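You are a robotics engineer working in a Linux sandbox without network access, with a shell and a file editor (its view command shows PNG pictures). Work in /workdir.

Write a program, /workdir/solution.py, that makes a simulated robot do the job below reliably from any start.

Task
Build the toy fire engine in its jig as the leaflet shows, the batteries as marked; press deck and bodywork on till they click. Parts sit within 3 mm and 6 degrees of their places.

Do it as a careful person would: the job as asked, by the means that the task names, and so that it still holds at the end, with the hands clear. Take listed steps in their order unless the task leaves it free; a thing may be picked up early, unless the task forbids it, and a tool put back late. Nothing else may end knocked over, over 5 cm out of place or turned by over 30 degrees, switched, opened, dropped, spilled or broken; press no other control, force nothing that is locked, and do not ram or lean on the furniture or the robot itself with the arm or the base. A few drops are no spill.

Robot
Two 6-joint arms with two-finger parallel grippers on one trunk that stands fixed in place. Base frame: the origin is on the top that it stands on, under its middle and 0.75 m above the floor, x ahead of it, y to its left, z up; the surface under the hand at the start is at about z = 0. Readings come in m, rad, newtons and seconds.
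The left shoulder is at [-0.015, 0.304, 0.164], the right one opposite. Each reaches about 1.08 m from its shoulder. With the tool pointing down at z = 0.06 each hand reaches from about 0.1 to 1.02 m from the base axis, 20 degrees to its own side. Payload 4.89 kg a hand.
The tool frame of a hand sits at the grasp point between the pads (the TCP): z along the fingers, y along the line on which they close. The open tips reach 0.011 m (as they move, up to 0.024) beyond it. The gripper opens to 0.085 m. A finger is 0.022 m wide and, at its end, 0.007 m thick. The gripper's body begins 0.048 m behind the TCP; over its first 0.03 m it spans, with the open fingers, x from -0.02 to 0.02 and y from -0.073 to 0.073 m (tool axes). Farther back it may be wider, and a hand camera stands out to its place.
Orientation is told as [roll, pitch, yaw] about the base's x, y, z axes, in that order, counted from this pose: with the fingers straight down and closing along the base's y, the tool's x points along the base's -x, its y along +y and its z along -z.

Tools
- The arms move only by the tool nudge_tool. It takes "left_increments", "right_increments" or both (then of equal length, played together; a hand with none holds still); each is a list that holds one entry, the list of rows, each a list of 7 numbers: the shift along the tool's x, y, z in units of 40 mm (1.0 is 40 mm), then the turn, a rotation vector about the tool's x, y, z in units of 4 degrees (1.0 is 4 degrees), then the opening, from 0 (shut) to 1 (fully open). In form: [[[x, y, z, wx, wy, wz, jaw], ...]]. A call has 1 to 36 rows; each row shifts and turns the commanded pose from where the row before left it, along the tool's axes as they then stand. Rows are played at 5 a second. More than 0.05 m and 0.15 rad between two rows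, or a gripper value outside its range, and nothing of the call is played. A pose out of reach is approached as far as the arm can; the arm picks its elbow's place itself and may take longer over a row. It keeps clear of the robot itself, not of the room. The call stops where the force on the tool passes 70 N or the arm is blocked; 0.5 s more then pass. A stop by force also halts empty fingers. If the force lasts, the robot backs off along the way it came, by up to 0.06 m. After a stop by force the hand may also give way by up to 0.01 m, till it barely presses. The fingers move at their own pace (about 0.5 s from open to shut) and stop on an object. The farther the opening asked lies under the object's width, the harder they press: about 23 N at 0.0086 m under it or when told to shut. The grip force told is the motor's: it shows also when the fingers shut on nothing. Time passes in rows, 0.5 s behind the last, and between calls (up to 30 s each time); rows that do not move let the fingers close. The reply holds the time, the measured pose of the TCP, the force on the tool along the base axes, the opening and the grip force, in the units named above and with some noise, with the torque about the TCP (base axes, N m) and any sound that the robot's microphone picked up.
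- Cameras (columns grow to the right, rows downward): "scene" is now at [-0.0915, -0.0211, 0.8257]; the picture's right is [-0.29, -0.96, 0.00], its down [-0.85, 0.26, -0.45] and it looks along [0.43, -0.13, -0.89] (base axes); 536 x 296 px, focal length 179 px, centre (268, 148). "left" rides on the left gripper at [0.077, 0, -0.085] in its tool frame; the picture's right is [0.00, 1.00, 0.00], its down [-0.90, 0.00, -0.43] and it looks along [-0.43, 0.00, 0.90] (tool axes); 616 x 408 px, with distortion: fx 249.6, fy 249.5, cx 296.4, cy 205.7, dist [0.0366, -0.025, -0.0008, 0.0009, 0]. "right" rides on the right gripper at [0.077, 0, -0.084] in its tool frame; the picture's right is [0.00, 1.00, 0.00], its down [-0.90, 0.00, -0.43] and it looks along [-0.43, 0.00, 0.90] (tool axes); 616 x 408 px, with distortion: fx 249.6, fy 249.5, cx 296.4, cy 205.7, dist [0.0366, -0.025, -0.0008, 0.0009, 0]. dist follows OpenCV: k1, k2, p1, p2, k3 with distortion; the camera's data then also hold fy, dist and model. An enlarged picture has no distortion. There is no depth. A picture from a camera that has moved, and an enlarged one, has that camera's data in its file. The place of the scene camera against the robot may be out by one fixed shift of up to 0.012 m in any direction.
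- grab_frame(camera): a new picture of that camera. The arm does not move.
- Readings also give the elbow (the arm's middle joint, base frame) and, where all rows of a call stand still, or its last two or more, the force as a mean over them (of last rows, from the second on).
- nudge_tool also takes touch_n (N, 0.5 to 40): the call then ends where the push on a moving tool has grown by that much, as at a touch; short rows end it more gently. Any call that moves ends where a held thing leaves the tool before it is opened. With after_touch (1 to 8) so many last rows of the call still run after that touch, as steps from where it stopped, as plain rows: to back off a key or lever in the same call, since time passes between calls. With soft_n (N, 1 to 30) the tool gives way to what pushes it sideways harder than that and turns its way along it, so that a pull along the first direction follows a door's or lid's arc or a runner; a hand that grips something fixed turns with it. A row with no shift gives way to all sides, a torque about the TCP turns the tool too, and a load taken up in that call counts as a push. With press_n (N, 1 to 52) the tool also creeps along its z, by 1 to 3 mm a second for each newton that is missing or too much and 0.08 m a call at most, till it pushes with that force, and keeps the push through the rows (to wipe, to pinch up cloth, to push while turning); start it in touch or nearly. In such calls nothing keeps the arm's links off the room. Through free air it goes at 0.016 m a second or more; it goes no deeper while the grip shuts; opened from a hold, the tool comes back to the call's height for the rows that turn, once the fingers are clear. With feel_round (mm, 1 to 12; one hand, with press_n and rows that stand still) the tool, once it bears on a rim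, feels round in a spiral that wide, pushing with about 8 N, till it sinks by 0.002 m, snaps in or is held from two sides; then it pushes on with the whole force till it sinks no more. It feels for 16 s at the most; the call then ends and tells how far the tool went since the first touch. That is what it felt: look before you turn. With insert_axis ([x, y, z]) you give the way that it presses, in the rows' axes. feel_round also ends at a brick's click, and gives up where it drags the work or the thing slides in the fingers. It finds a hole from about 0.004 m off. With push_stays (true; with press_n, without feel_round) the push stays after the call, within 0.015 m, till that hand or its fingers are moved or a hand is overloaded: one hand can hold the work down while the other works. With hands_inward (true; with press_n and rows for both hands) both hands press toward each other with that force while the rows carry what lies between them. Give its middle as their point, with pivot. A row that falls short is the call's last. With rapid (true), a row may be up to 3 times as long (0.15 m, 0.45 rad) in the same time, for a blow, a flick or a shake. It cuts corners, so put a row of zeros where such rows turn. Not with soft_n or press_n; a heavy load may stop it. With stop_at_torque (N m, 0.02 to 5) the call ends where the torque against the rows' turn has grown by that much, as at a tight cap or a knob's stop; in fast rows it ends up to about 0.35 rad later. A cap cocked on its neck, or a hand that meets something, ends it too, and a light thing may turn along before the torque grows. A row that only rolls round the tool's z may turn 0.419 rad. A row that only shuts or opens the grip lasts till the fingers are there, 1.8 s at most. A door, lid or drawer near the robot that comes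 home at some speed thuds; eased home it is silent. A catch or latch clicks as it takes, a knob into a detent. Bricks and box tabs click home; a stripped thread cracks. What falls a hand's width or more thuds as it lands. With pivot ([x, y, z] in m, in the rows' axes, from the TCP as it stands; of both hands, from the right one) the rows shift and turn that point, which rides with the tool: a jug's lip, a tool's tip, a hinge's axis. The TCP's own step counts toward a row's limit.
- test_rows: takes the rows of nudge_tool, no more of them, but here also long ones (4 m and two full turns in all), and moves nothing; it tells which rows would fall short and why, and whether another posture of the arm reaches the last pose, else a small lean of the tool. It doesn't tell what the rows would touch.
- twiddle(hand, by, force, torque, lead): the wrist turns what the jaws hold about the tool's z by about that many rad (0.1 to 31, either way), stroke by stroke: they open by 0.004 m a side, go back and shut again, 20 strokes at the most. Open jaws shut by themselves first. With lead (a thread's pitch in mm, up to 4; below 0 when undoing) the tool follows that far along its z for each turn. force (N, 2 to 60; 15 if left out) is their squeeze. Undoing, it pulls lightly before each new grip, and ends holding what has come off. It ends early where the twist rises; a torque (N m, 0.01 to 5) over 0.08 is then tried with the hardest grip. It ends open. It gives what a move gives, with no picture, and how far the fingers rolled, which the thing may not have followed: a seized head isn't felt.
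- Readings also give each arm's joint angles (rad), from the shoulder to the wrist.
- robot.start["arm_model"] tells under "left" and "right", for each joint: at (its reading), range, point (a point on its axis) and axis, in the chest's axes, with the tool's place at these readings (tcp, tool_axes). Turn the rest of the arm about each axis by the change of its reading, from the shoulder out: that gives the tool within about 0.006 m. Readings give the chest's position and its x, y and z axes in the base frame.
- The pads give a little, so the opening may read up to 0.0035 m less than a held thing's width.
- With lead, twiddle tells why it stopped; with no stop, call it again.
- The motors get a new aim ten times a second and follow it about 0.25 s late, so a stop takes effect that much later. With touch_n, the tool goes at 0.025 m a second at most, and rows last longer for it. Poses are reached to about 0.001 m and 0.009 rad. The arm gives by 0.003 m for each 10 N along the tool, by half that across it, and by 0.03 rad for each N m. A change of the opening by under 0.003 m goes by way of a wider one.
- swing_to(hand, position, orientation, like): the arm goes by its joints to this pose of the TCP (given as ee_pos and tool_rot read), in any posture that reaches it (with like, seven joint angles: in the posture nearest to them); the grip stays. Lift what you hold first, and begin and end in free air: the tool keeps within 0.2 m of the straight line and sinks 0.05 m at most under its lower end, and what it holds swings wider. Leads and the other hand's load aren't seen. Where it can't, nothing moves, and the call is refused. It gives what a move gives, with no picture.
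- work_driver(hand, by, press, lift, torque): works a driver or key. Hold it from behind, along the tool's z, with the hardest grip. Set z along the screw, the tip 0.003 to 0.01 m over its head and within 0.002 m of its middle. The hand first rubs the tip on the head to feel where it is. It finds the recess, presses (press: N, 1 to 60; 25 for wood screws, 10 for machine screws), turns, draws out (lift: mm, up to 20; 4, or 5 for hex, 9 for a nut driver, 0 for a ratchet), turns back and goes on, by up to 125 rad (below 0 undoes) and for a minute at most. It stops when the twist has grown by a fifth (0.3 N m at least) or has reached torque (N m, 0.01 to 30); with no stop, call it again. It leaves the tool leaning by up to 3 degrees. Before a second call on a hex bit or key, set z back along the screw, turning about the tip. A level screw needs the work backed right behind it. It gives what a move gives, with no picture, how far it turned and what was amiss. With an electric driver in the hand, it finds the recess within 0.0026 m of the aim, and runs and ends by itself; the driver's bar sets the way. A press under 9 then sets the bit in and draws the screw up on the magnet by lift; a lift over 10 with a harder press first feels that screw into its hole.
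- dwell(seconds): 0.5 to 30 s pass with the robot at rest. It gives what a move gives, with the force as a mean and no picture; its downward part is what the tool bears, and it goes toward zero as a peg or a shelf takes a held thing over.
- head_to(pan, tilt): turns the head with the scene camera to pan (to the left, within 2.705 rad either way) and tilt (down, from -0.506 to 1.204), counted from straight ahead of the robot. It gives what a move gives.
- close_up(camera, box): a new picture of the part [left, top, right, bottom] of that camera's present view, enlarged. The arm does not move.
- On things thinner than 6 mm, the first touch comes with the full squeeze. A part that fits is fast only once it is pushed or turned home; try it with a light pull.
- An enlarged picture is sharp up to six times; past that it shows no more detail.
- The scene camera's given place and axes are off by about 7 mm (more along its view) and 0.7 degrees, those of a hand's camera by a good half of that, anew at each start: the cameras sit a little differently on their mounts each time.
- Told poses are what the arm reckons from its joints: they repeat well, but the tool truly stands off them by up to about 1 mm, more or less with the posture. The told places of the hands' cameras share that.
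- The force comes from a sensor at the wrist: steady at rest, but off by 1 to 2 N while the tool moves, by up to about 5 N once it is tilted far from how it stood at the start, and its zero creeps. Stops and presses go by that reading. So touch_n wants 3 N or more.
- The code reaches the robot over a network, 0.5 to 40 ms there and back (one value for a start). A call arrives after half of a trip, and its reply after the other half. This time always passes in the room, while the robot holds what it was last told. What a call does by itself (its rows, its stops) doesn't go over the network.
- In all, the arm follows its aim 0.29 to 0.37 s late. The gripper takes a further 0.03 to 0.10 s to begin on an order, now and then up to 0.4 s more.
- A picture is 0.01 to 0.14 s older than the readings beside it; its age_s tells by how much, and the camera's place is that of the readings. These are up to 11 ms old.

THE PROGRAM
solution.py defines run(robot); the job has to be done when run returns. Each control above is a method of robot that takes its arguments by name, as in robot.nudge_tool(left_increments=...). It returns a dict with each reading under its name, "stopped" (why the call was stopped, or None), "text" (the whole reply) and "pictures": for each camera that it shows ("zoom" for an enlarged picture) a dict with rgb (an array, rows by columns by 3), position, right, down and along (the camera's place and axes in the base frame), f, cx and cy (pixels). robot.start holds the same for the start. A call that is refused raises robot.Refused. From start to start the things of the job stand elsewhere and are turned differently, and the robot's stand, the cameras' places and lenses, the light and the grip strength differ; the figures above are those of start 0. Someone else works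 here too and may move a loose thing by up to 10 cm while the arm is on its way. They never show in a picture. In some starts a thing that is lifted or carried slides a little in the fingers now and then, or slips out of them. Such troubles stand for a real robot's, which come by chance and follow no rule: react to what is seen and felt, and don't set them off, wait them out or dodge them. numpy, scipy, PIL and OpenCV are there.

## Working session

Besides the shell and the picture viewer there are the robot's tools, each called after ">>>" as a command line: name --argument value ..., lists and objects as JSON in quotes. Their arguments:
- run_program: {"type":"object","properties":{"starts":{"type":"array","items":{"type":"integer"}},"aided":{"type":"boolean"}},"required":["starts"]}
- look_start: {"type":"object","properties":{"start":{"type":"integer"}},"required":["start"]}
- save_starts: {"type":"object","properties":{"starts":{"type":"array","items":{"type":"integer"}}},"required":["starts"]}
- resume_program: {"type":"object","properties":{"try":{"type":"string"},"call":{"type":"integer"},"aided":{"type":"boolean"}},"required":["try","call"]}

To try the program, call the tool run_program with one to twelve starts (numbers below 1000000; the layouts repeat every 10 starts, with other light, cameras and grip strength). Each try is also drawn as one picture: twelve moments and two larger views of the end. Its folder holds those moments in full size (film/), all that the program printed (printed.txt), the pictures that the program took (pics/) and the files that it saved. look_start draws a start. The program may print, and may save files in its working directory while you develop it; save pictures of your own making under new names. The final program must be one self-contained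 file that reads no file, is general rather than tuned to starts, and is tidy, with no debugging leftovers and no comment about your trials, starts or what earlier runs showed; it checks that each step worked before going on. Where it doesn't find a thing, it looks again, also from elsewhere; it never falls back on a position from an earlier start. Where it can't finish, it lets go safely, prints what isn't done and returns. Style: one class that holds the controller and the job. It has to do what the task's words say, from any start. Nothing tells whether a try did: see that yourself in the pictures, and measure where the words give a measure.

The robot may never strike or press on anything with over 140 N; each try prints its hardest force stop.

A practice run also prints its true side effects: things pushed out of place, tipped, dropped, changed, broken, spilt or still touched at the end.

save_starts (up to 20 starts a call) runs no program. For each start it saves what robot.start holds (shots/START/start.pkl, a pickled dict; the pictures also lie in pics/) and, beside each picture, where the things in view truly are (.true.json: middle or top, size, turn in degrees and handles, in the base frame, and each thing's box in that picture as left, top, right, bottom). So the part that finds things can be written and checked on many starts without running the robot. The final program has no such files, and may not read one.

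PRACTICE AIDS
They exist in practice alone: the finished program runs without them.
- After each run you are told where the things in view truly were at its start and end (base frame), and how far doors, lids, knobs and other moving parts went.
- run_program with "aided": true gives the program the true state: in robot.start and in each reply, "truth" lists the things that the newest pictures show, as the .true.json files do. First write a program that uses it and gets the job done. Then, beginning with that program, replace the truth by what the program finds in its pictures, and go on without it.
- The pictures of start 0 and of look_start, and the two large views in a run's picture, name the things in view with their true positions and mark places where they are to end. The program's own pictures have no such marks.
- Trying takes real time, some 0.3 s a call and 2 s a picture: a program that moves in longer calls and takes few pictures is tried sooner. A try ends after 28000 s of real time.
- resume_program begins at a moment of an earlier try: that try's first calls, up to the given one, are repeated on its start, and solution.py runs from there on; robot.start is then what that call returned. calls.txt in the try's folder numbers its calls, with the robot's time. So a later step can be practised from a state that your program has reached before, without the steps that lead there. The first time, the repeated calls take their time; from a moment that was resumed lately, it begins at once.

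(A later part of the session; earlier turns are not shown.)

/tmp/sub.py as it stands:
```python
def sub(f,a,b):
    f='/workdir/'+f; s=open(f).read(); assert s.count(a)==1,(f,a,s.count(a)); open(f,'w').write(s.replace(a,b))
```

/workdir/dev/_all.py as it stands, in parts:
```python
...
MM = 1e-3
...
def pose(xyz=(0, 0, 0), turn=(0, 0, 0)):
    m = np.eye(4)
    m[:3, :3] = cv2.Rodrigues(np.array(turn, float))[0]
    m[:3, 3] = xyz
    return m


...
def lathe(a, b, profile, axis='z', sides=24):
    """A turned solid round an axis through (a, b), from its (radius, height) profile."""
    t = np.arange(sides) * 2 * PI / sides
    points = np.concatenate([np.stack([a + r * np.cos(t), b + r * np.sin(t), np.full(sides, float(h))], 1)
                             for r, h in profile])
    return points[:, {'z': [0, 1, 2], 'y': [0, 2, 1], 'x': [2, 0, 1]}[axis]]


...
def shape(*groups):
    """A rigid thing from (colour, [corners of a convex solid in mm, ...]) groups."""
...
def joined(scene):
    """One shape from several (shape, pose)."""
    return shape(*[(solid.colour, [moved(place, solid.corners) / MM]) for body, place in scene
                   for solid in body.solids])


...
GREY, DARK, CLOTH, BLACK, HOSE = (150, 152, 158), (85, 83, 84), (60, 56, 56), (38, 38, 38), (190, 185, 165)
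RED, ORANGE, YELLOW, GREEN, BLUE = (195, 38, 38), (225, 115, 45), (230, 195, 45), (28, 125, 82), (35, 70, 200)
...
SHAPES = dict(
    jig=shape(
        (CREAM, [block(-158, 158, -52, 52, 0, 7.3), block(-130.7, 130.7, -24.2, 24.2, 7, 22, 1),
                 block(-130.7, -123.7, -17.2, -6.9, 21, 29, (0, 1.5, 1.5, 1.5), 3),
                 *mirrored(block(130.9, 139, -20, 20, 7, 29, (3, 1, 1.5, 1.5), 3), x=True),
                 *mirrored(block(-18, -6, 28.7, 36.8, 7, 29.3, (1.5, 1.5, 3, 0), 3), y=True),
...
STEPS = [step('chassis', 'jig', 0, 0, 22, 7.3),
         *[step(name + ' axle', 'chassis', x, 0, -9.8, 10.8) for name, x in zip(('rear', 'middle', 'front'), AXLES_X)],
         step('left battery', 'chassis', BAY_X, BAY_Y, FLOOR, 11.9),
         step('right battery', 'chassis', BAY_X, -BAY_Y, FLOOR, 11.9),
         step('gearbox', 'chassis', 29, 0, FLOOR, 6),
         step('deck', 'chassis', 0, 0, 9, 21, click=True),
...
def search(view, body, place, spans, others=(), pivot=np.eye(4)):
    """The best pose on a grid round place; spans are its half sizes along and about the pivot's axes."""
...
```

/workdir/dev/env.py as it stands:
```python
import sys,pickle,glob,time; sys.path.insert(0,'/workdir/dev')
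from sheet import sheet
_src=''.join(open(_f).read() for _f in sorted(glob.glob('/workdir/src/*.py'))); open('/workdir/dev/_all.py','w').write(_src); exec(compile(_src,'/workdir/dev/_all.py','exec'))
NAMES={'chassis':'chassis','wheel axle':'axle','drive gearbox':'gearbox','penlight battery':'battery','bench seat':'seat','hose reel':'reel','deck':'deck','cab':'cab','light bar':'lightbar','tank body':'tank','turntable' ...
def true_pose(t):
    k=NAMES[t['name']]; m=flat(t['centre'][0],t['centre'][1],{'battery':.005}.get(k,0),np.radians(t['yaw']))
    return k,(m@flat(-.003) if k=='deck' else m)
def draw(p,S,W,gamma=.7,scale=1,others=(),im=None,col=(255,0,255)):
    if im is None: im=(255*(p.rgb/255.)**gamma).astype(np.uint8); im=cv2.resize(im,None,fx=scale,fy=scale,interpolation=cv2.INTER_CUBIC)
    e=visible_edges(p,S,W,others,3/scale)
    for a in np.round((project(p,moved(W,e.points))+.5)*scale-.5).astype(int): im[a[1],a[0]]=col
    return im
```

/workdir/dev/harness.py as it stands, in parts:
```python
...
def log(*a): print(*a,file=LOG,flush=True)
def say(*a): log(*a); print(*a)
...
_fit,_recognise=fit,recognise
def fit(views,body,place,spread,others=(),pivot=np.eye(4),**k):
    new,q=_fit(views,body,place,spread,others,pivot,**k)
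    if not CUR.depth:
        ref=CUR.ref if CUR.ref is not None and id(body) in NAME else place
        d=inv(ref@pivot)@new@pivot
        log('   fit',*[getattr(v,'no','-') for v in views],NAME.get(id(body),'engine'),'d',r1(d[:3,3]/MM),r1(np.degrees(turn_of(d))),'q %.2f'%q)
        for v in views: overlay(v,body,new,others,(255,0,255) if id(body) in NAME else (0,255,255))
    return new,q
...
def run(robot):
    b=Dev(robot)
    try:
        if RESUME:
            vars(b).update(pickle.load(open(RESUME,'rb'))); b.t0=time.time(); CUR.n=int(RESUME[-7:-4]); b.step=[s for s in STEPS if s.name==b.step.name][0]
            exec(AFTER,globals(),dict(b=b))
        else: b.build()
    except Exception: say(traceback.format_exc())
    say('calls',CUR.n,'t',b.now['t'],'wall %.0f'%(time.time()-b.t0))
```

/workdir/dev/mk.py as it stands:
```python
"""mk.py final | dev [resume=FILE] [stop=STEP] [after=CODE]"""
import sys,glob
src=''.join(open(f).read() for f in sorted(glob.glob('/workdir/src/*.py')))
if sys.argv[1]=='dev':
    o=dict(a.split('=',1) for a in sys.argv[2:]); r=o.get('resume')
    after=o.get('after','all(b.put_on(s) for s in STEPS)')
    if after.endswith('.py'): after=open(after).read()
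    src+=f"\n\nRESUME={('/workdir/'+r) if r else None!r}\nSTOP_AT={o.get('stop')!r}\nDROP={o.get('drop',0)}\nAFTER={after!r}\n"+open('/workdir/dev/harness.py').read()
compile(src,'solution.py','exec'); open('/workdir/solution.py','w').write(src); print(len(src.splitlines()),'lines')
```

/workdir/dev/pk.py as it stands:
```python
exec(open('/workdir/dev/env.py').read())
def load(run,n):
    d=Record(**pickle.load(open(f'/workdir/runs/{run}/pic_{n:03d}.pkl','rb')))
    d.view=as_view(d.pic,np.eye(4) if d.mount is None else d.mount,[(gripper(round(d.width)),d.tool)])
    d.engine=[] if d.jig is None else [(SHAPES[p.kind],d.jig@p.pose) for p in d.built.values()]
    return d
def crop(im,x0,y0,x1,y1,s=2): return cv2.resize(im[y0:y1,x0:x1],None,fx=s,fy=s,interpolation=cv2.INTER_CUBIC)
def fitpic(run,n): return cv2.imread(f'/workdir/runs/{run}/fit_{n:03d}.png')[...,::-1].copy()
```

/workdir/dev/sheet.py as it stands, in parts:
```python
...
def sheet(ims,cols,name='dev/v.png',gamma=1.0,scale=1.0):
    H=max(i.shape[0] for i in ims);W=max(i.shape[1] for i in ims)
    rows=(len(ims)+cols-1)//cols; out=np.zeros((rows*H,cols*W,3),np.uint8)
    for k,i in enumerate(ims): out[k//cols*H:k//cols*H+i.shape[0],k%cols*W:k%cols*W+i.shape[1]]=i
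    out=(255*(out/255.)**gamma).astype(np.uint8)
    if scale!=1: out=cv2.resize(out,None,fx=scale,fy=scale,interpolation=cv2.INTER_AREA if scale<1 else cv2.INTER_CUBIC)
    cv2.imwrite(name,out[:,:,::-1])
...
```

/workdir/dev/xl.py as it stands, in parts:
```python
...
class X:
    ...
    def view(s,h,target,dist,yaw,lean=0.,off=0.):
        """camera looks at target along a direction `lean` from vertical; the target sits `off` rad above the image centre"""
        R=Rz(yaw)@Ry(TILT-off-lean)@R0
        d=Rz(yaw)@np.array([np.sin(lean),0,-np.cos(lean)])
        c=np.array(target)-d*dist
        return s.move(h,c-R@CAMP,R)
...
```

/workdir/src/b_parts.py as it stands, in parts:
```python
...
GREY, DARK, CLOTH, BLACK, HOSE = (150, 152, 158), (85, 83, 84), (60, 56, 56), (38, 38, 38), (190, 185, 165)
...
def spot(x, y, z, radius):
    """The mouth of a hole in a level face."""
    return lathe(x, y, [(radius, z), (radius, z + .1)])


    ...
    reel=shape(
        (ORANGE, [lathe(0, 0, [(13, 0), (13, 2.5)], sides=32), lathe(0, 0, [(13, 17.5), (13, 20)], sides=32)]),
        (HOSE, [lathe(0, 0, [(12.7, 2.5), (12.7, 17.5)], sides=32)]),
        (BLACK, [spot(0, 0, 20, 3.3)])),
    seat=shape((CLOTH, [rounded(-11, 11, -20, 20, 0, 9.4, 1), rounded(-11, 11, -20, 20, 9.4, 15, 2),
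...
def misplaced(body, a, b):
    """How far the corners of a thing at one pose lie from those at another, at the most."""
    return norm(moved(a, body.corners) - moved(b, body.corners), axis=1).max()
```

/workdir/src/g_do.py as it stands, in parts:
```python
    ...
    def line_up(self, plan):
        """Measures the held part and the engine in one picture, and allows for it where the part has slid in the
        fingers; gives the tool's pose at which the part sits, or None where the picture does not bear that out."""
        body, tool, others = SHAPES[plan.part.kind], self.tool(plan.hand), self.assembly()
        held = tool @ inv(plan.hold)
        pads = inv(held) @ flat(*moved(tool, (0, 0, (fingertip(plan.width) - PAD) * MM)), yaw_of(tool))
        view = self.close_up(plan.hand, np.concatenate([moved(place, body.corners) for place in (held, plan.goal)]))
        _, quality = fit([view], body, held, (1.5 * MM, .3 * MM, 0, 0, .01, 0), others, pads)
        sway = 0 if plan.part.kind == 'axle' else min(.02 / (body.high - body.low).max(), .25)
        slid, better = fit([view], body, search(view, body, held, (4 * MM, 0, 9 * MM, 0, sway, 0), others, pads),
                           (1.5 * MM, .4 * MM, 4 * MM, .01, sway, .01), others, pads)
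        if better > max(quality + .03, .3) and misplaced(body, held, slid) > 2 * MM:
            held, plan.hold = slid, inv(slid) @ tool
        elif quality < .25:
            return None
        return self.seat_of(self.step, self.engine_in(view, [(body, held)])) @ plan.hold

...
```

```bash
cd /workdir && cat > /tmp/ed7.py <<'EOF'
from sub import sub
sub('dev/harness.py',"def fit(views,body,place,spread,others=(),pivot=np.eye(4),**k):\n    new,q=_fit(views,body,place,spread,others,pivot,**k)","def fit(views,body,place,spread,others=(),pivot=np.eye(4),*a,**k):\n    new,q=_fit(views,body,place,spread,others,pivot,*a,**k)")
sub('dev/harness.py',"except Exception: say(traceback.format_exc())","except Exception: log(traceback.format_exc()); print(traceback.format_exc()[-700:])")
EOF
PYTHONPATH=/tmp python /tmp/ed7.py; sed -n '/== left reel/,/== seat/p' runs/013_start0/log.txt | cut -c1-170; grep -h -B4 "TRUE held" runs/013_start[014]/log.txt | grep -v "engine\|close_up\|^--" | paste - - - 2>/dev/null | cut -c1-230 | head -0; grep -h "check failed\|TRUE seated" runs/013_start[014]/log.txt | cut -c1-100
```

```text
== left reel (call 230, t 335, wall 489)
  PICK reel right cost 0.1 lean 0 room 6.0 at (283.1,-51.3,-0.0 y-0.0) goal (289.6,-169.0,52.0 y-89.8)
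232 t341.8 nudge r 24  (282.1,-51.6,94.1 y30.1) F [-0.8, -0.4, 0.0] w42.4 g0 
233 close_up right
   rec 233 reel (283.1,-51.3,-0.0 y-0.0) -> (283.1,-52.0,0.0 y0.0) q 0.58
   TRUE loose reel [-0.1, -0.0, -0.1] yaw -86.0 tilt 0
235 t343.0 nudge r 2  (282.3,-51.9,52.6 y30.1) F [-0.2, -0.4, 0.4] w42.4 g0 
236 t344.9 nudge r 2 {'touch_n': 4} (282.4,-51.8,26.0 y30.1) F [-0.5, 0.3, -0.3] w42.4 g0 
237 t346.0 nudge r 1  (282.5,-51.7,26.2 y30.1) F [-0.3, 0.0, 0.5] w25.6 g18 
239 t348.6 nudge r 10  (289.0,-168.7,104.3 y0.5) F [-0.5, -0.6, -0.7] w25.6 g19 
240 close_up right
   fit 240 reel d [-0.4, 0.2, -0.0] [-0.0, -0.1, 0.0] q 0.39
   fit 240 reel d [2.6, 0.1, -3.0] [-0.2, -2.7, -0.0] q 0.47
   fit 240 engine d [0.9, 0.8, 0.2] [-0.0, 0.0, 0.0] q 0.42
slid left reel 240 [-0.1, 2.9, -3.0] [2.7, -0.2, -0.0]
   TRUE held reel [-0.3, -0.3, -0.2] yaw -26.5 tilt 0
241 t350.2 nudge r 2 {'touch_n': 6} (288.4,-169.5,98.6 y0.5) F [0.0, -0.3, 0.3] w25.6 g19 
  NOTE left reel entry [0.1, 0.5, 17.1] F [0.0, -0.3, 0.3]
242 t352.0 nudge r 11 {'touch_n': 5} (288.5,-170.0,91.5 y0.5) F [0.0, -0.2, 0.5] w25.6 g19 stopped in row 6 (right hand): TOUCH
  NOTE left reel down [0.2, 0.0, 10.0] F [0.0, -0.2, 0.5]
243 t353.3 nudge r 9 {'touch_n': 10} (288.7,-169.9,91.5 y0.4) F [-0.3, -0.8, 1.4] w25.6 g18 stopped in row 4 (right hand): TOUCH
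  NOTE left reel down [0.4, 0.1, 10.0] F [-0.3, -0.8, 1.4]
244 t354.3 nudge r 1 {'touch_n': 12} (288.4,-169.9,100.4 y-0.1) F [-0.3, -0.2, -0.9] w25.6 g18 
245 t355.3 nudge r 2 {'touch_n': 6} (287.8,-171.1,98.3 y-0.1) F [0.2, -0.3, -0.6] w25.6 g19 
  NOTE left reel entry [-0.5, -1.1, 16.8] F [0.2, -0.3, -0.6]
246 t357.0 nudge r 11 {'touch_n': 5} (288.3,-171.2,91.4 y-0.1) F [0.1, -0.1, 0.0] w25.6 g19 stopped in row 6 (right hand): TOUCH
  NOTE left reel down [-0.0, -1.2, 9.9] F [0.1, -0.1, 0.0]
247 t358.4 nudge r 9 {'touch_n': 10} (288.5,-171.1,91.4 y-0.1) F [0.0, -0.2, 0.9] w25.6 g18 stopped in row 4 (right hand): TOUCH
  NOTE left reel down [0.2, -1.1, 9.9] F [0.0, -0.2, 0.9]
248 t359.4 nudge r 1 {'touch_n': 12} (287.9,-171.6,100.6 y0.4) F [0.0, -0.5, -1.1] w25.6 g19 
249 t360.4 nudge r 2 {'touch_n': 6} (288.2,-168.7,98.1 y0.4) F [-0.4, -0.1, -0.2] w25.6 g18 
  NOTE left reel entry [-0.1, 1.3, 16.6] F [-0.4, -0.1, -0.2]
250 t362.2 nudge r 11 {'touch_n': 5} (288.7,-168.7,91.4 y0.4) F [-0.2, -0.4, 0.6] w25.6 g19 stopped in row 6 (right hand): TOUCH
  NOTE left reel down [0.4, 1.3, 9.9] F [-0.2, -0.4, 0.6]
251 t363.5 nudge r 9 {'touch_n': 10} (288.9,-168.8,91.4 y0.4) F [-0.4, -0.2, 1.0] w25.6 g19 stopped in row 4 (right hand): TOUCH
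  NOTE left reel down [0.6, 1.2, 9.9] F [-0.4, -0.2, 1.0]
252 t364.5 nudge r 1 {'touch_n': 12} (287.7,-168.8,100.5 y0.4) F [0.2, -0.4, -0.5] w25.6 g19 
253 t365.6 nudge r 2 {'touch_n': 6} (289.2,-170.4,98.1 y0.4) F [-0.7, -1.1, -0.2] w25.6 g18 
  NOTE left reel entry [0.9, -0.4, 16.6] F [-0.7, -1.1, -0.2]
254 t368.4 nudge r 11 {'touch_n': 5} (289.5,-169.9,78.7 y0.4) F [1.5, 3.8, 1.0] w25.6 g18 
  NOTE left reel down [1.2, 0.1, -2.8] F [1.5, 3.8, 1.0]
255 t369.4 nudge r 1  (289.5,-169.8,78.6 y0.4) F [-0.5, 0.6, -0.3] w31.6 g0 
256 t370.7 nudge r 3  (289.5,-170.5,127.5 y0.4) F [-0.3, -0.2, -1.0] w31.6 g0 
258 t372.0 nudge r 3  (284.1,-168.6,158.6 y0.3) F [-0.1, -0.6, -1.2] w84.8 g0 
259 close_up right
261 t374.1 nudge r 7  (321.8,-133.7,144.9 y0.5) F [1.6, -1.2, 0.8] w84.8 g0 
262 close_up right
   fit 259 engine d [-0.0, -0.3, 0.2] [0.0, 0.0, -0.2] q 0.48
   fit 262 engine d [0.7, -0.3, 0.6] [0.0, 0.0, 0.2] q 0.39
   fit 259 262 reel d [0.6, 0.4, -1.2] [1.7, -0.3, -0.1] q 0.56
   TRUE seated reel [0.6, -1.0, -0.1] yaw -27.2 tilt 0
== right reel (call 262, t 374, wall 566)
  PICK reel right cost 0.1 lean 0 room 6.0 at (467.0,-287.3,-0.1 y-0.0) goal (260.6,-169.1,52.0 y-89.8)
264 t378.9 nudge r 13  (467.3,-287.9,95.0 y-29.9) F [-0.3, -0.6, 0.1] w42.4 g0 
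265 close_up right
   rec 265 reel (467.0,-287.3,-0.1 y-0.0) -> (467.0,-287.5,-0.0 y-0.0) q 0.59
   TRUE loose reel [-0.0, -0.5, -0.0] yaw -73.0 tilt 0
267 t380.1 nudge r 2  (466.7,-287.3,52.9 y-29.9) F [0.2, -0.2, -0.6] w42.4 g0 
268 t382.0 nudge r 2 {'touch_n': 4} (466.8,-287.4,25.6 y-29.9) F [0.1, -0.9, 0.2] w42.4 g0 
269 t383.5 nudge r 1  (466.8,-287.4,25.6 y-30.4) F [-0.3, -0.1, 0.2] w25.6 g19 
271 t387.2 nudge r 15  (260.0,-168.9,104.0 y-0.1) F [-0.4, -1.0, -0.6] w25.6 g19 
272 close_up right
   fit 272 reel d [0.1, 0.1, -0.0] [-0.0, -0.4, -0.0] q 0.40
   fit 272 reel d [1.8, 0.1, -1.3] [0.0, -2.5, 0.0] q 0.44
   fit 272 engine d [0.8, -0.0, 0.2] [0.0, 0.0, 0.2] q 0.52
slid right reel 272 [-0.1, 2.0, -1.3] [2.5, 0.0, 0.0]
   TRUE held reel [-0.2, -0.1, 0.6] yaw 47.1 tilt 0
273 t389.2 nudge r 2 {'touch_n': 6} (259.0,-169.8,96.8 y0.3) F [-0.2, -0.4, 0.0] w25.6 g19 
  NOTE right reel entry [-0.0, 0.2, 17.6] F [-0.2, -0.4, 0.0]
274 t391.2 nudge r 11 {'touch_n': 5} (260.4,-169.6,88.1 y0.3) F [2.5, -1.4, -1.4] w25.6 g19 stopped in row 7 (right hand): TOUCH
  NOTE right reel down [1.4, 0.4, 8.9] F [2.5, -1.4, -1.4]
275 t393.7 nudge r 9 {'touch_n': 10} (259.6,-169.7,77.8 y0.3) F [3.7, 1.3, 0.4] w25.6 g19 stopped in row 9 (right hand): TOUCH
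  NOTE right reel down [0.6, 0.3, -1.4] F [3.7, 1.3, 0.4]
276 t394.9 nudge r 1  (258.4,-170.4,77.8 y0.2) F [0.2, -0.2, -0.7] w30.4 g0 
277 t396.2 nudge r 3  (258.5,-170.5,126.5 y0.2) F [0.5, 0.0, -0.5] w30.8 g0 
279 t397.5 nudge r 3  (254.9,-168.5,158.1 y0.2) F [0.2, -0.3, -0.8] w85.2 g0 
280 close_up right
282 t399.6 nudge r 7  (293.6,-133.4,144.4 y0.8) F [1.2, -1.4, 1.1] w85.2 g0 
283 close_up right
   fit 280 engine d [0.1, -0.3, 0.7] [0.0, 0.0, 0.1] q 0.44
   fit 283 engine d [0.9, -0.4, 0.4] [0.0, 0.0, 0.2] q 0.37
   fit 280 283 reel d [0.2, -0.0, -0.8] [0.7, -0.8, -0.1] q 0.54
   TRUE seated reel [0.6, -1.6, -0.1] yaw 47.8 tilt 0
== seat (call 283, t 400, wall 622)
   TRUE seated chassis [0.5, -0.5, 0.1] yaw -0.3 tilt 0
   TRUE seated axle [0.5, -0.3, 0.1] yaw -0.5 tilt 15
   TRUE seated axle [-0.3, 0.2, 0.1] yaw -0.4 tilt 15
   TRUE seated axle [0.4, -0.3, 0.1] yaw -0.3 tilt 0
   TRUE seated battery [0.2, -0.1, 0.0] yaw -0.5 tilt 9
   TRUE seated battery [-0.5, -0.0, 0.0] yaw -0.7 tilt 9
   TRUE seated gearbox [-0.1, -0.2, 0.3] yaw -0.2 tilt 0
   TRUE seated deck [1.5, 0.5, 0.5] yaw -0.2 tilt 0
   TRUE seated reel [0.6, -1.0, -0.1] yaw -27.2 tilt 0
   TRUE seated reel [0.6, -1.6, -0.1] yaw 47.8 tilt 0
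   TRUE seated seat [0.8, -0.8, 1.2] yaw -0.0 tilt 0
   TRUE seated chassis [0.3, 0.3, 0.1] yaw -0.2 tilt 0
   TRUE seated axle [-0.4, 1.0, 0.1] yaw 0.5 tilt 0
   TRUE seated axle [-0.5, 0.6, 0.1] yaw -0.3 tilt 15
   TRUE seated axle [0.3, 0.9, 0.1] yaw -0.2 tilt 15
   TRUE seated battery [0.3, -0.0, 0.0] yaw -0.4 tilt 6
   TRUE seated battery [-0.6, 0.0, 0.0] yaw -0.3 tilt 11
   TRUE seated gearbox [0.8, -0.3, 0.3] yaw 0.1 tilt 0
   TRUE seated deck [1.5, 0.4, 0.5] yaw -0.1 tilt 0
   TRUE seated reel [0.6, -0.3, -0.1] yaw 3.9 tilt 0
   TRUE seated reel [0.4, -0.2, -0.1] yaw 20.0 tilt 0
   TRUE seated seat [0.8, 0.1, 1.2] yaw -0.1 tilt 0
   TRUE seated tank [1.1, -0.8, 0.0] yaw 0.3 tilt 0
   TRUE seated cab [1.3, 0.6, -0.3] yaw -0.0 tilt 0
   TRUE seated turntable [-1.0, -0.0, 0.0] yaw 0.3 tilt 0
   TRUE seated chassis [-0.1, 0.1, 0.1] yaw 0.1 tilt 0
   TRUE seated axle [0.1, 0.4, 0.1] yaw 0.1 tilt 15
   TRUE seated axle [0.7, 0.1, 0.1] yaw 0.1 tilt 165
   TRUE seated axle [-0.8, -0.0, 0.1] yaw 0.2 tilt 15
   TRUE seated battery [-0.7, -0.2, 0.0] yaw -0.1 tilt 9
```

```bash
cd /workdir && sed -n '/== front axle/,$p' runs/013_start4/log.txt | cut -c1-190 | head -90
```

```text
== front axle (call 111, t 159, wall 237)
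  PICK axle right cost 0.3 lean 0 room 6.0 at (374.4,-92.9,-0.3 y-2.9) goal (275.7,-380.1,12.2 y-90.1)
113 t164.4 nudge r 20  (375.6,-56.4,94.3 y-2.6) F [0.2, 0.3, -0.2] w30.1 g0 
114 close_up right
   rec 114 axle (374.4,-92.9,-0.3 y-2.9) -> (374.9,-93.1,-0.5 y-3.5) q 0.53
   TRUE loose axle [-1.0, 0.9, 0.8] yaw 0.5 tilt 0
116 t165.6 nudge r 2  (376.8,-56.8,76.7 y-3.5) F [-0.1, 0.2, 0.1] w30.1 g0 
117 t167.3 nudge r 2 {'touch_n': 4} (376.8,-57.1,56.2 y-3.5) F [0.3, 0.4, 0.0] w30.1 g0 
118 t168.4 nudge r 1  (376.8,-57.1,56.3 y-3.5) F [0.4, 0.1, 0.3] w13.9 g38 
120 t173.2 nudge r 21  (312.0,-380.1,92.7 y-89.9) F [0.0, -0.1, -0.4] w13.6 g38 
121 close_up right
   fit 121 axle d [0.3, 0.0, -0.0] [0.0, -0.0, 0.0] q 0.14
   fit 121 axle d [0.5, -0.4, -6.2] [0.4, 0.0, -0.3] q 0.63
   fit 121 engine d [0.5, -0.1, -0.2] [-0.0, 0.0, 0.0] q 0.50
slid front axle 121 [0.4, -0.2, -6.4] [0.4, 0.0, -0.3]
   TRUE held axle [-0.4, 0.0, -6.5] yaw -0.1 tilt 1
122 t174.6 nudge r 2 {'touch_n': 6} (311.7,-380.3,89.4 y-90.0) F [0.1, 0.3, -0.6] w13.6 g38 
  NOTE front axle entry [-0.5, -0.4, 14.3] F [0.1, 0.3, -0.6]
123 t177.2 nudge r 9 {'touch_n': 5} (312.4,-379.9,74.5 y-90.0) F [0.1, 0.2, 0.9] w13.6 g38 stopped in row 9 (right hand): TOUCH
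  NOTE front axle down [0.2, -0.0, -0.6] F [0.1, 0.2, 0.9]
124 t178.3 nudge r 1  (311.6,-379.5,74.6 y-89.5) F [0.1, 0.1, 0.2] w18.9 g0 
125 t179.5 nudge r 3  (311.6,-379.4,120.6 y-89.5) F [0.1, 0.3, -0.9] w18.9 g0 
127 t180.8 nudge r 3  (275.3,-374.7,129.5 y-89.5) F [0.5, -0.1, -0.3] w84.9 g0 
128 close_up right
130 t182.9 nudge r 7  (310.3,-412.8,117.1 y-89.9) F [0.1, 1.3, -0.2] w85.3 g0 
131 close_up right
   fit 128 engine d [0.0, -0.2, -0.2] [-0.0, 0.0, -0.0] q 0.52
   fit 131 engine d [-0.3, -0.3, -0.1] [0.0, 0.0, 0.1] q 0.49
   fit 128 131 axle d [-0.4, 0.6, 0.1] [-0.2, 0.0, -0.2] q 0.63
   TRUE seated axle [-0.8, -0.0, 0.1] yaw 0.2 tilt 15
== left battery (call 131, t 183, wall 271)
133 t185.5 nudge r 7  (276.0,-235.6,120.4 y-89.7) F [0.0, 0.0, -0.8] w84.9 g0 
134 close_up right
   fit 134 chassis d [-0.2, 0.3, 0.3] [-0.0, 0.0, 0.0] q 0.45
  marks True {'left battery': np.float32(0.27240276), 'right battery': np.float32(-0.54951096)}
  PICK battery right cost 0.4 lean 0 room 6.0 at (454.5,-152.6,5.0 y-10.1) goal (290.0,-202.6,26.0 y-90.1)
136 t189.6 nudge r 16  (454.6,-152.6,94.6 y-10.2) F [-0.2, 0.2, -0.2] w30.1 g0 
137 close_up right
   rec 137 battery (454.5,-152.6,5.0 y-10.1) -> (455.8,-153.0,4.8 y-5.9) q 0.51
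   rec 137 battery (460.3,-106.4,5.0 y-5.0) -> (460.3,-107.3,4.8 y-5.4) q 0.48
   TRUE loose battery [-0.9, -0.1, 0.2] yaw -0.1 tilt 9
139 t190.9 nudge r 2  (455.9,-153.1,52.4 y-5.9) F [0.4, 0.2, 0.4] w30.1 g0 
140 t192.5 nudge r 2 {'touch_n': 4} (455.8,-153.2,33.0 y-5.9) F [-0.1, -0.3, 0.7] w30.1 g0 
141 t193.5 nudge r 1  (455.8,-153.2,33.1 y-5.9) F [-0.1, 0.0, 0.5] w13.9 g39 
143 t198.0 nudge r 19  (290.0,-202.7,78.2 y-89.9) F [-0.1, 0.0, 0.2] w13.9 g39 
144 close_up right
   fit 144 battery d [-0.2, 0.2, 0.0] [0.0, 0.3, -0.0] q 0.46
   fit 144 battery d [0.4, 0.2, -0.7] [0.0, 0.1, 0.0] q 0.48
   fit 144 engine d [-0.2, 0.1, -0.1] [-0.0, -0.0, -0.1] q 0.46
   TRUE held battery [-0.7, -0.0, 0.1] yaw -0.1 tilt 8
145 t199.7 nudge r 2 {'touch_n': 6} (289.9,-202.8,69.1 y-90.4) F [-0.1, 0.2, 0.0] w13.9 g39 
  NOTE left battery entry [-0.3, -0.3, 14.9] F [-0.1, 0.2, 0.0]
146 t202.2 nudge r 10 {'touch_n': 5} (290.3,-202.9,56.1 y-90.4) F [0.5, 0.1, 1.1] w13.9 g38 stopped in row 10 (right hand): TOUCH
  NOTE left battery down [0.1, -0.4, 1.9] F [0.5, 0.1, 1.1]
147 t203.3 nudge r 1  (290.3,-202.9,56.1 y-90.4) F [0.2, 0.2, 0.2] w18.9 g0 
148 t204.5 nudge r 3  (290.2,-202.8,102.9 y-90.4) F [-0.1, 0.2, -0.3] w18.9 g0 
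150 t205.8 nudge r 3  (289.3,-197.0,129.0 y-90.3) F [0.2, -0.4, -0.6] w85.3 g0 
151 close_up right
153 t207.9 nudge r 7  (326.0,-234.8,115.9 y-90.1) F [-0.2, 0.6, 0.3] w85.3 g0 
154 close_up right
   fit 151 engine d [0.1, -0.2, -0.2] [-0.0, -0.0, -0.1] q 0.49
   fit 154 engine d [-0.3, -0.2, 0.2] [-0.0, 0.0, -0.1] q 0.52
   fit 151 154 battery d [0.0, 0.2, 0.3] [0.8, -0.4, 0.3] q 0.66
   TRUE seated battery [-0.7, -0.2, 0.0] yaw -0.1 tilt 9
== right battery (call 154, t 208, wall 312)
  PICK battery right cost 0.4 lean 0 room 6.0 at (460.3,-107.3,4.8 y-5.4) goal (262.0,-202.6,26.0 y89.9)
156 t213.3 nudge r 20  (460.5,-106.6,93.8 y-5.4) F [0.2, 0.0, 0.2] w30.1 g0 
157 close_up right
   rec 157 battery (460.3,-107.3,4.8 y-5.4) -> (460.6,-107.7,4.7 y-5.5) q 0.53
   TRUE loose battery [-0.7, 0.6, 0.3] yaw -0.5 tilt 9
159 t214.5 nudge r 2  (459.9,-107.6,52.0 y-5.4) F [-0.2, -0.1, 0.5] w30.1 g0 
160 t216.1 nudge r 2 {'touch_n': 4} (460.3,-107.6,32.9 y-5.4) F [0.4, 0.1, 0.2] w30.1 g0 
161 t217.1 nudge r 1  (460.3,-107.6,33.0 y-5.4) F [0.2, 0.0, 0.9] w13.9 g38 
163 t219.3 nudge r 21  (404.6,-134.4,98.0 y12.2) F [0.3, -0.1, 0.2] w4.3 g0 stopped in row 9 (right hand): the held thing left the tool; the commanded pose is now the measured one
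164 t220.3 nudge r 2  (404.6,-134.3,137.8 y12.0) F [0.1, 0.0, -0.5] w4.3 g0 
166 t222.4 nudge r 7  (437.8,-233.9,270.2 y-0.0) F [-0.3, 1.0, 0.6] w85.3 g0 
167 grab_frame right
169 t224.5 nudge r 6  (348.0,-134.1,269.8 y-0.0) F [0.3, 0.8, 0.6] w85.3 g0 
170 grab_frame right
172 t226.7 nudge r 6  (438.2,-34.1,270.3 y-0.0) F [0.1, 0.6, 0.8] w85.3 g0 
173 grab_frame right
Traceback (most recent call last):
  File "solution.py", line 1781, in run
    else: b.build()
          ~~~~~~~^^
  File "solution.py", line 1643, in build
    all(self.put_on(step) for step in STEPS)
    ~~~^^^^^^^^^^^^^^^^^^^^^^^^^^^^^^^^^^^^^
  File "solution.py", line 1643, in <genexpr>
    all(self.put_on(step) for step in STEPS)
```

```bash
cd /workdir && cat > /tmp/v1.py <<'EOF'
exec(open('/workdir/dev/pk.py').read())
ims=[]
for run,n in (('013_start0',240),('013_start0',259),('013_start0',262),('013_start0',233)):
    d=load(run,n); im=(255*(d.view.rgb/255.)**.7).astype(np.uint8); ims+= [im,fitpic(run,n)]
sheet(ims[::2]+ims[1::2][:2],2,name='/workdir/dev/v.png')
EOF
python /tmp/v1.py; grep -h "deck d\|TRUE.*deck" runs/01[13]_start*/log.txt
```

```text
   TRUE loose deck [-93.9, 11.9, 0.5] yaw -0.5 tilt 0
   TRUE loose deck [-0.0, -0.1, 0.3] yaw -0.8 tilt 0
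   TRUE loose deck [0.4, -0.0, 0.2] yaw -0.8 tilt 0
   TRUE loose deck [-0.6, -0.3, 0.2] yaw 0.1 tilt 0
   fit 185 deck d [-0.6, 0.2, -0.0] [0.0, -0.3, 0.0] q 0.45
   fit 185 deck d [-0.1, 0.3, -0.7] [0.0, -0.0, 0.2] q 0.49
   TRUE held(tool axes) deck [1.0, 0.0, -0.5] yaw 0.5 tilt 0
  NOTE deck down [0.6, -0.5, -0.1] F [-0.1, -1.1, 0.3]
   fit 201 204 deck d [-0.4, -0.2, 0.8] [-1.4, 0.0, -0.0] q 0.52
   TRUE seated deck [1.2, 0.9, 0.5] yaw 0.3 tilt 0
   TRUE loose deck [-0.4, 0.3, 0.2] yaw -0.1 tilt 0
   TRUE loose deck [-0.1, 0.3, 0.3] yaw 0.1 tilt 0
   fit 220 deck d [0.3, 0.2, -0.0] [0.0, 0.2, -0.0] q 0.60
   fit 220 deck d [0.0, 0.2, 0.1] [0.1, 0.2, -0.1] q 0.61
   TRUE held deck [-0.0, -0.1, -0.6] yaw -0.3 tilt 0
  NOTE deck down [-0.1, -0.5, 3.2] F [-0.2, 0.8, -2.6]
   fit 227 230 deck d [0.0, 0.1, 0.1] [-0.5, -0.1, -0.1] q 0.56
   TRUE seated deck [1.5, 0.5, 0.5] yaw -0.2 tilt 0
   TRUE loose deck [0.2, 0.5, 0.3] yaw -0.5 tilt 0
   fit 230 deck d [0.4, 0.1, -0.0] [-0.0, 0.3, -0.0] q 0.63
   fit 230 deck d [-1.5, 0.1, 0.5] [-0.1, -0.1, -0.1] q 0.63
   TRUE held deck [0.8, -0.5, 0.1] yaw -0.3 tilt 0
  NOTE deck down [-0.1, 0.0, 0.4] F [-0.7, 0.0, -1.5]
   fit 237 240 deck d [-0.3, -0.1, 0.3] [-0.6, 0.0, -0.1] q 0.58
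   TRUE seated deck [1.5, 0.4, 0.5] yaw -0.1 tilt 0
```

View /workdir/dev/v.png

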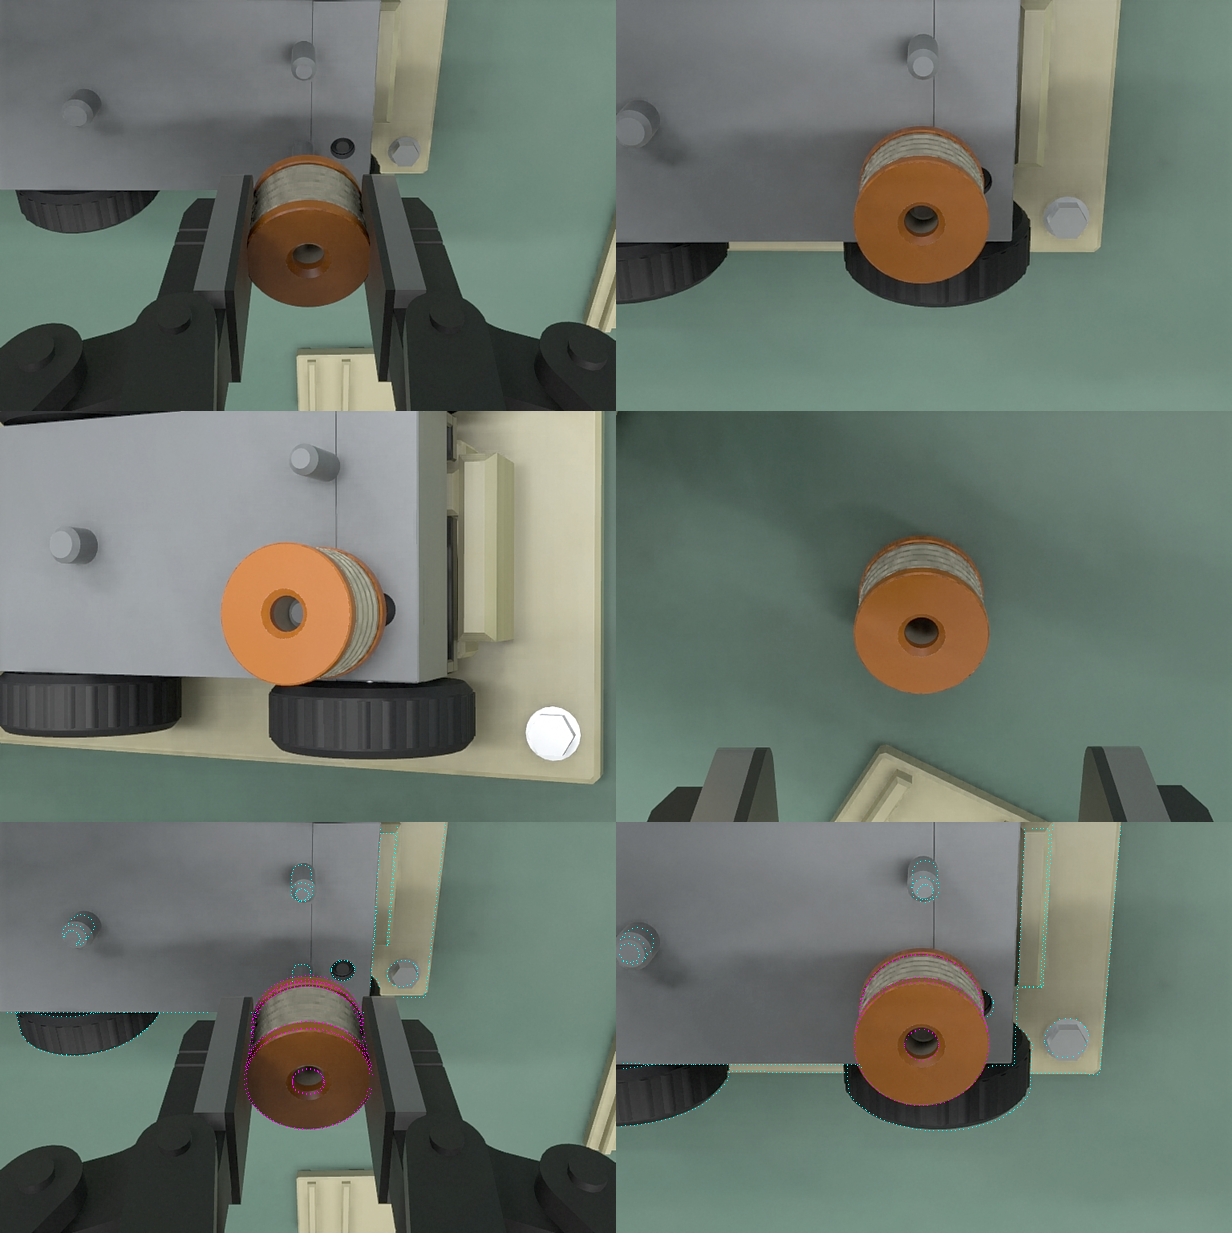

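```bash
cd /workdir && cat > /tmp/v2.py <<'EOF'
exec(open('/workdir/dev/pk.py').read())
sets=[]
for run,ns,name in (('013_start0',(259,262),'left reel'),('013_start0',(280,283),'right reel')):
    D=[load(run,n) for n in ns]; st=[s for s in STEPS if s.name==name][0]
    seat=D[0].jig@D[0].built['deck'].pose@st.seat
    for d in D:
        j,q=fit([d.view],joined([(SHAPES[p.kind],p.pose) for p in d.built.values()]),d.jig,(1.5*MM,1.5*MM,.3*MM,0,0,.005),[(SHAPES['reel'],seat)]); d.view.camera=d.jig@inv(j)@d.view.camera
    sets.append(([d.view for d in D],seat,D[0].engine))
for R,r,t,H in itertools.product((12.7,13),(11.8,12.2,12.6),(1.6,2,2.5),(19.6,20)):
    S=shape((ORANGE,[lathe(0,0,[(R,0),(R,t)],sides=32),lathe(0,0,[(R,H-t),(R,H)],sides=32)]),(HOSE,[lathe(0,0,[(r,t),(r,H-t)],sides=32)]))
    out=[fit(v,S,seat,(3*MM,3*MM,3*MM,.01,.01,0),e) for v,seat,e in sets]
    print(R,r,t,H,[round(q,3) for _,q in out],[np.round((inv(s[1])@p)[:3,3]/MM,1).tolist() for (p,_),s in zip(out,sets)])
EOF
export OMP_NUM_THREADS=1 OPENBLAS_NUM_THREADS=1; python /tmp/v2.py | sort -k5 | tail -12
```

```text
13 12.6 2 19.6 [0.545, 0.539] [[0.6, 0.3, -0.7], [0.2, 0.0, -0.4]]
13 11.8 1.6 19.6 [0.556, 0.561] [[0.4, -0.1, -1.4], [-0.0, -0.1, -0.5]]
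13 12.2 1.6 19.6 [0.556, 0.562] [[0.4, 0.1, -0.6], [0.1, 0.0, -0.4]]
13 12.2 2.5 19.6 [0.556, 0.56] [[0.3, 0.0, -0.8], [-0.1, -0.1, -0.4]]
13 12.2 1.6 20 [0.557, 0.564] [[0.4, 0.1, -1.1], [0.1, -0.1, -0.9]]
13 11.8 2 20 [0.557, 0.567] [[0.3, 0.0, -1.4], [-0.0, -0.1, -0.9]]
13 12.2 2 19.6 [0.56, 0.569] [[0.4, 0.1, -0.9], [0.0, -0.0, -0.5]]
13 12.2 2.5 20 [0.566, 0.562] [[0.3, 0.1, -1.2], [-0.0, -0.0, -0.8]]
13 12.2 2 20 [0.567, 0.57] [[0.4, 0.1, -1.1], [0.1, 0.0, -0.8]]
13 12.6 2.5 20 [0.569, 0.547] [[0.6, 0.3, -1.1], [0.2, -0.0, -0.7]]
13 11.8 1.6 20 [0.569, 0.581] [[0.4, -0.0, -1.6], [-0.0, -0.2, -1.0]]
13 12.6 2.5 19.6 [0.576, 0.565] [[0.6, 0.2, -0.7], [0.1, -0.1, -0.3]]
```

```bash
cd /workdir && cat > /tmp/ed8.py <<'EOF'
from sub import sub
sub('src/b_parts.py',"""        (ORANGE, [lathe(0, 0, [(13, 0), (13, 2.5)], sides=32), lathe(0, 0, [(13, 17.5), (13, 20)], sides=32)]),
        (HOSE, [lathe(0, 0, [(12.7, 2.5), (12.7, 17.5)], sides=32)]),
        (BLACK, [spot(0, 0, 20, 3.3)])),""","""        (ORANGE, [lathe(0, 0, [(13, 0), (13, 2)], sides=32), lathe(0, 0, [(13, 17.6), (13, 19.6)], sides=32)]),
        (HOSE, [lathe(0, 0, [(12.3, 2), (12.3, 17.6)], sides=32)])),""")
sub('src/g_do.py',"""        slid, better = fit([view], body, search(view, body, held, (4 * MM, 0, 9 * MM, 0, sway, 0), others, pads),
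                           (1.5 * MM, .4 * MM, 4 * MM, .01, sway, .01), others, pads)
        if better > max(quality + .03, .3) and misplaced(body, held, slid) > 2 * MM:""","""        slid, better = fit([view], body, search(view, body, held, (0, 0, 12 * MM, 0, sway, 0), others, pads),
                           (.3 * MM, .3 * MM, 4 * MM, .005, sway / 4, .005), others, pads)
        if better > max(quality + .06, .3) and misplaced(body, held, slid) > 2 * MM:""")
EOF
PYTHONPATH=/tmp python /tmp/ed8.py; python dev/mk.py dev
```

```text
1782 lines
```

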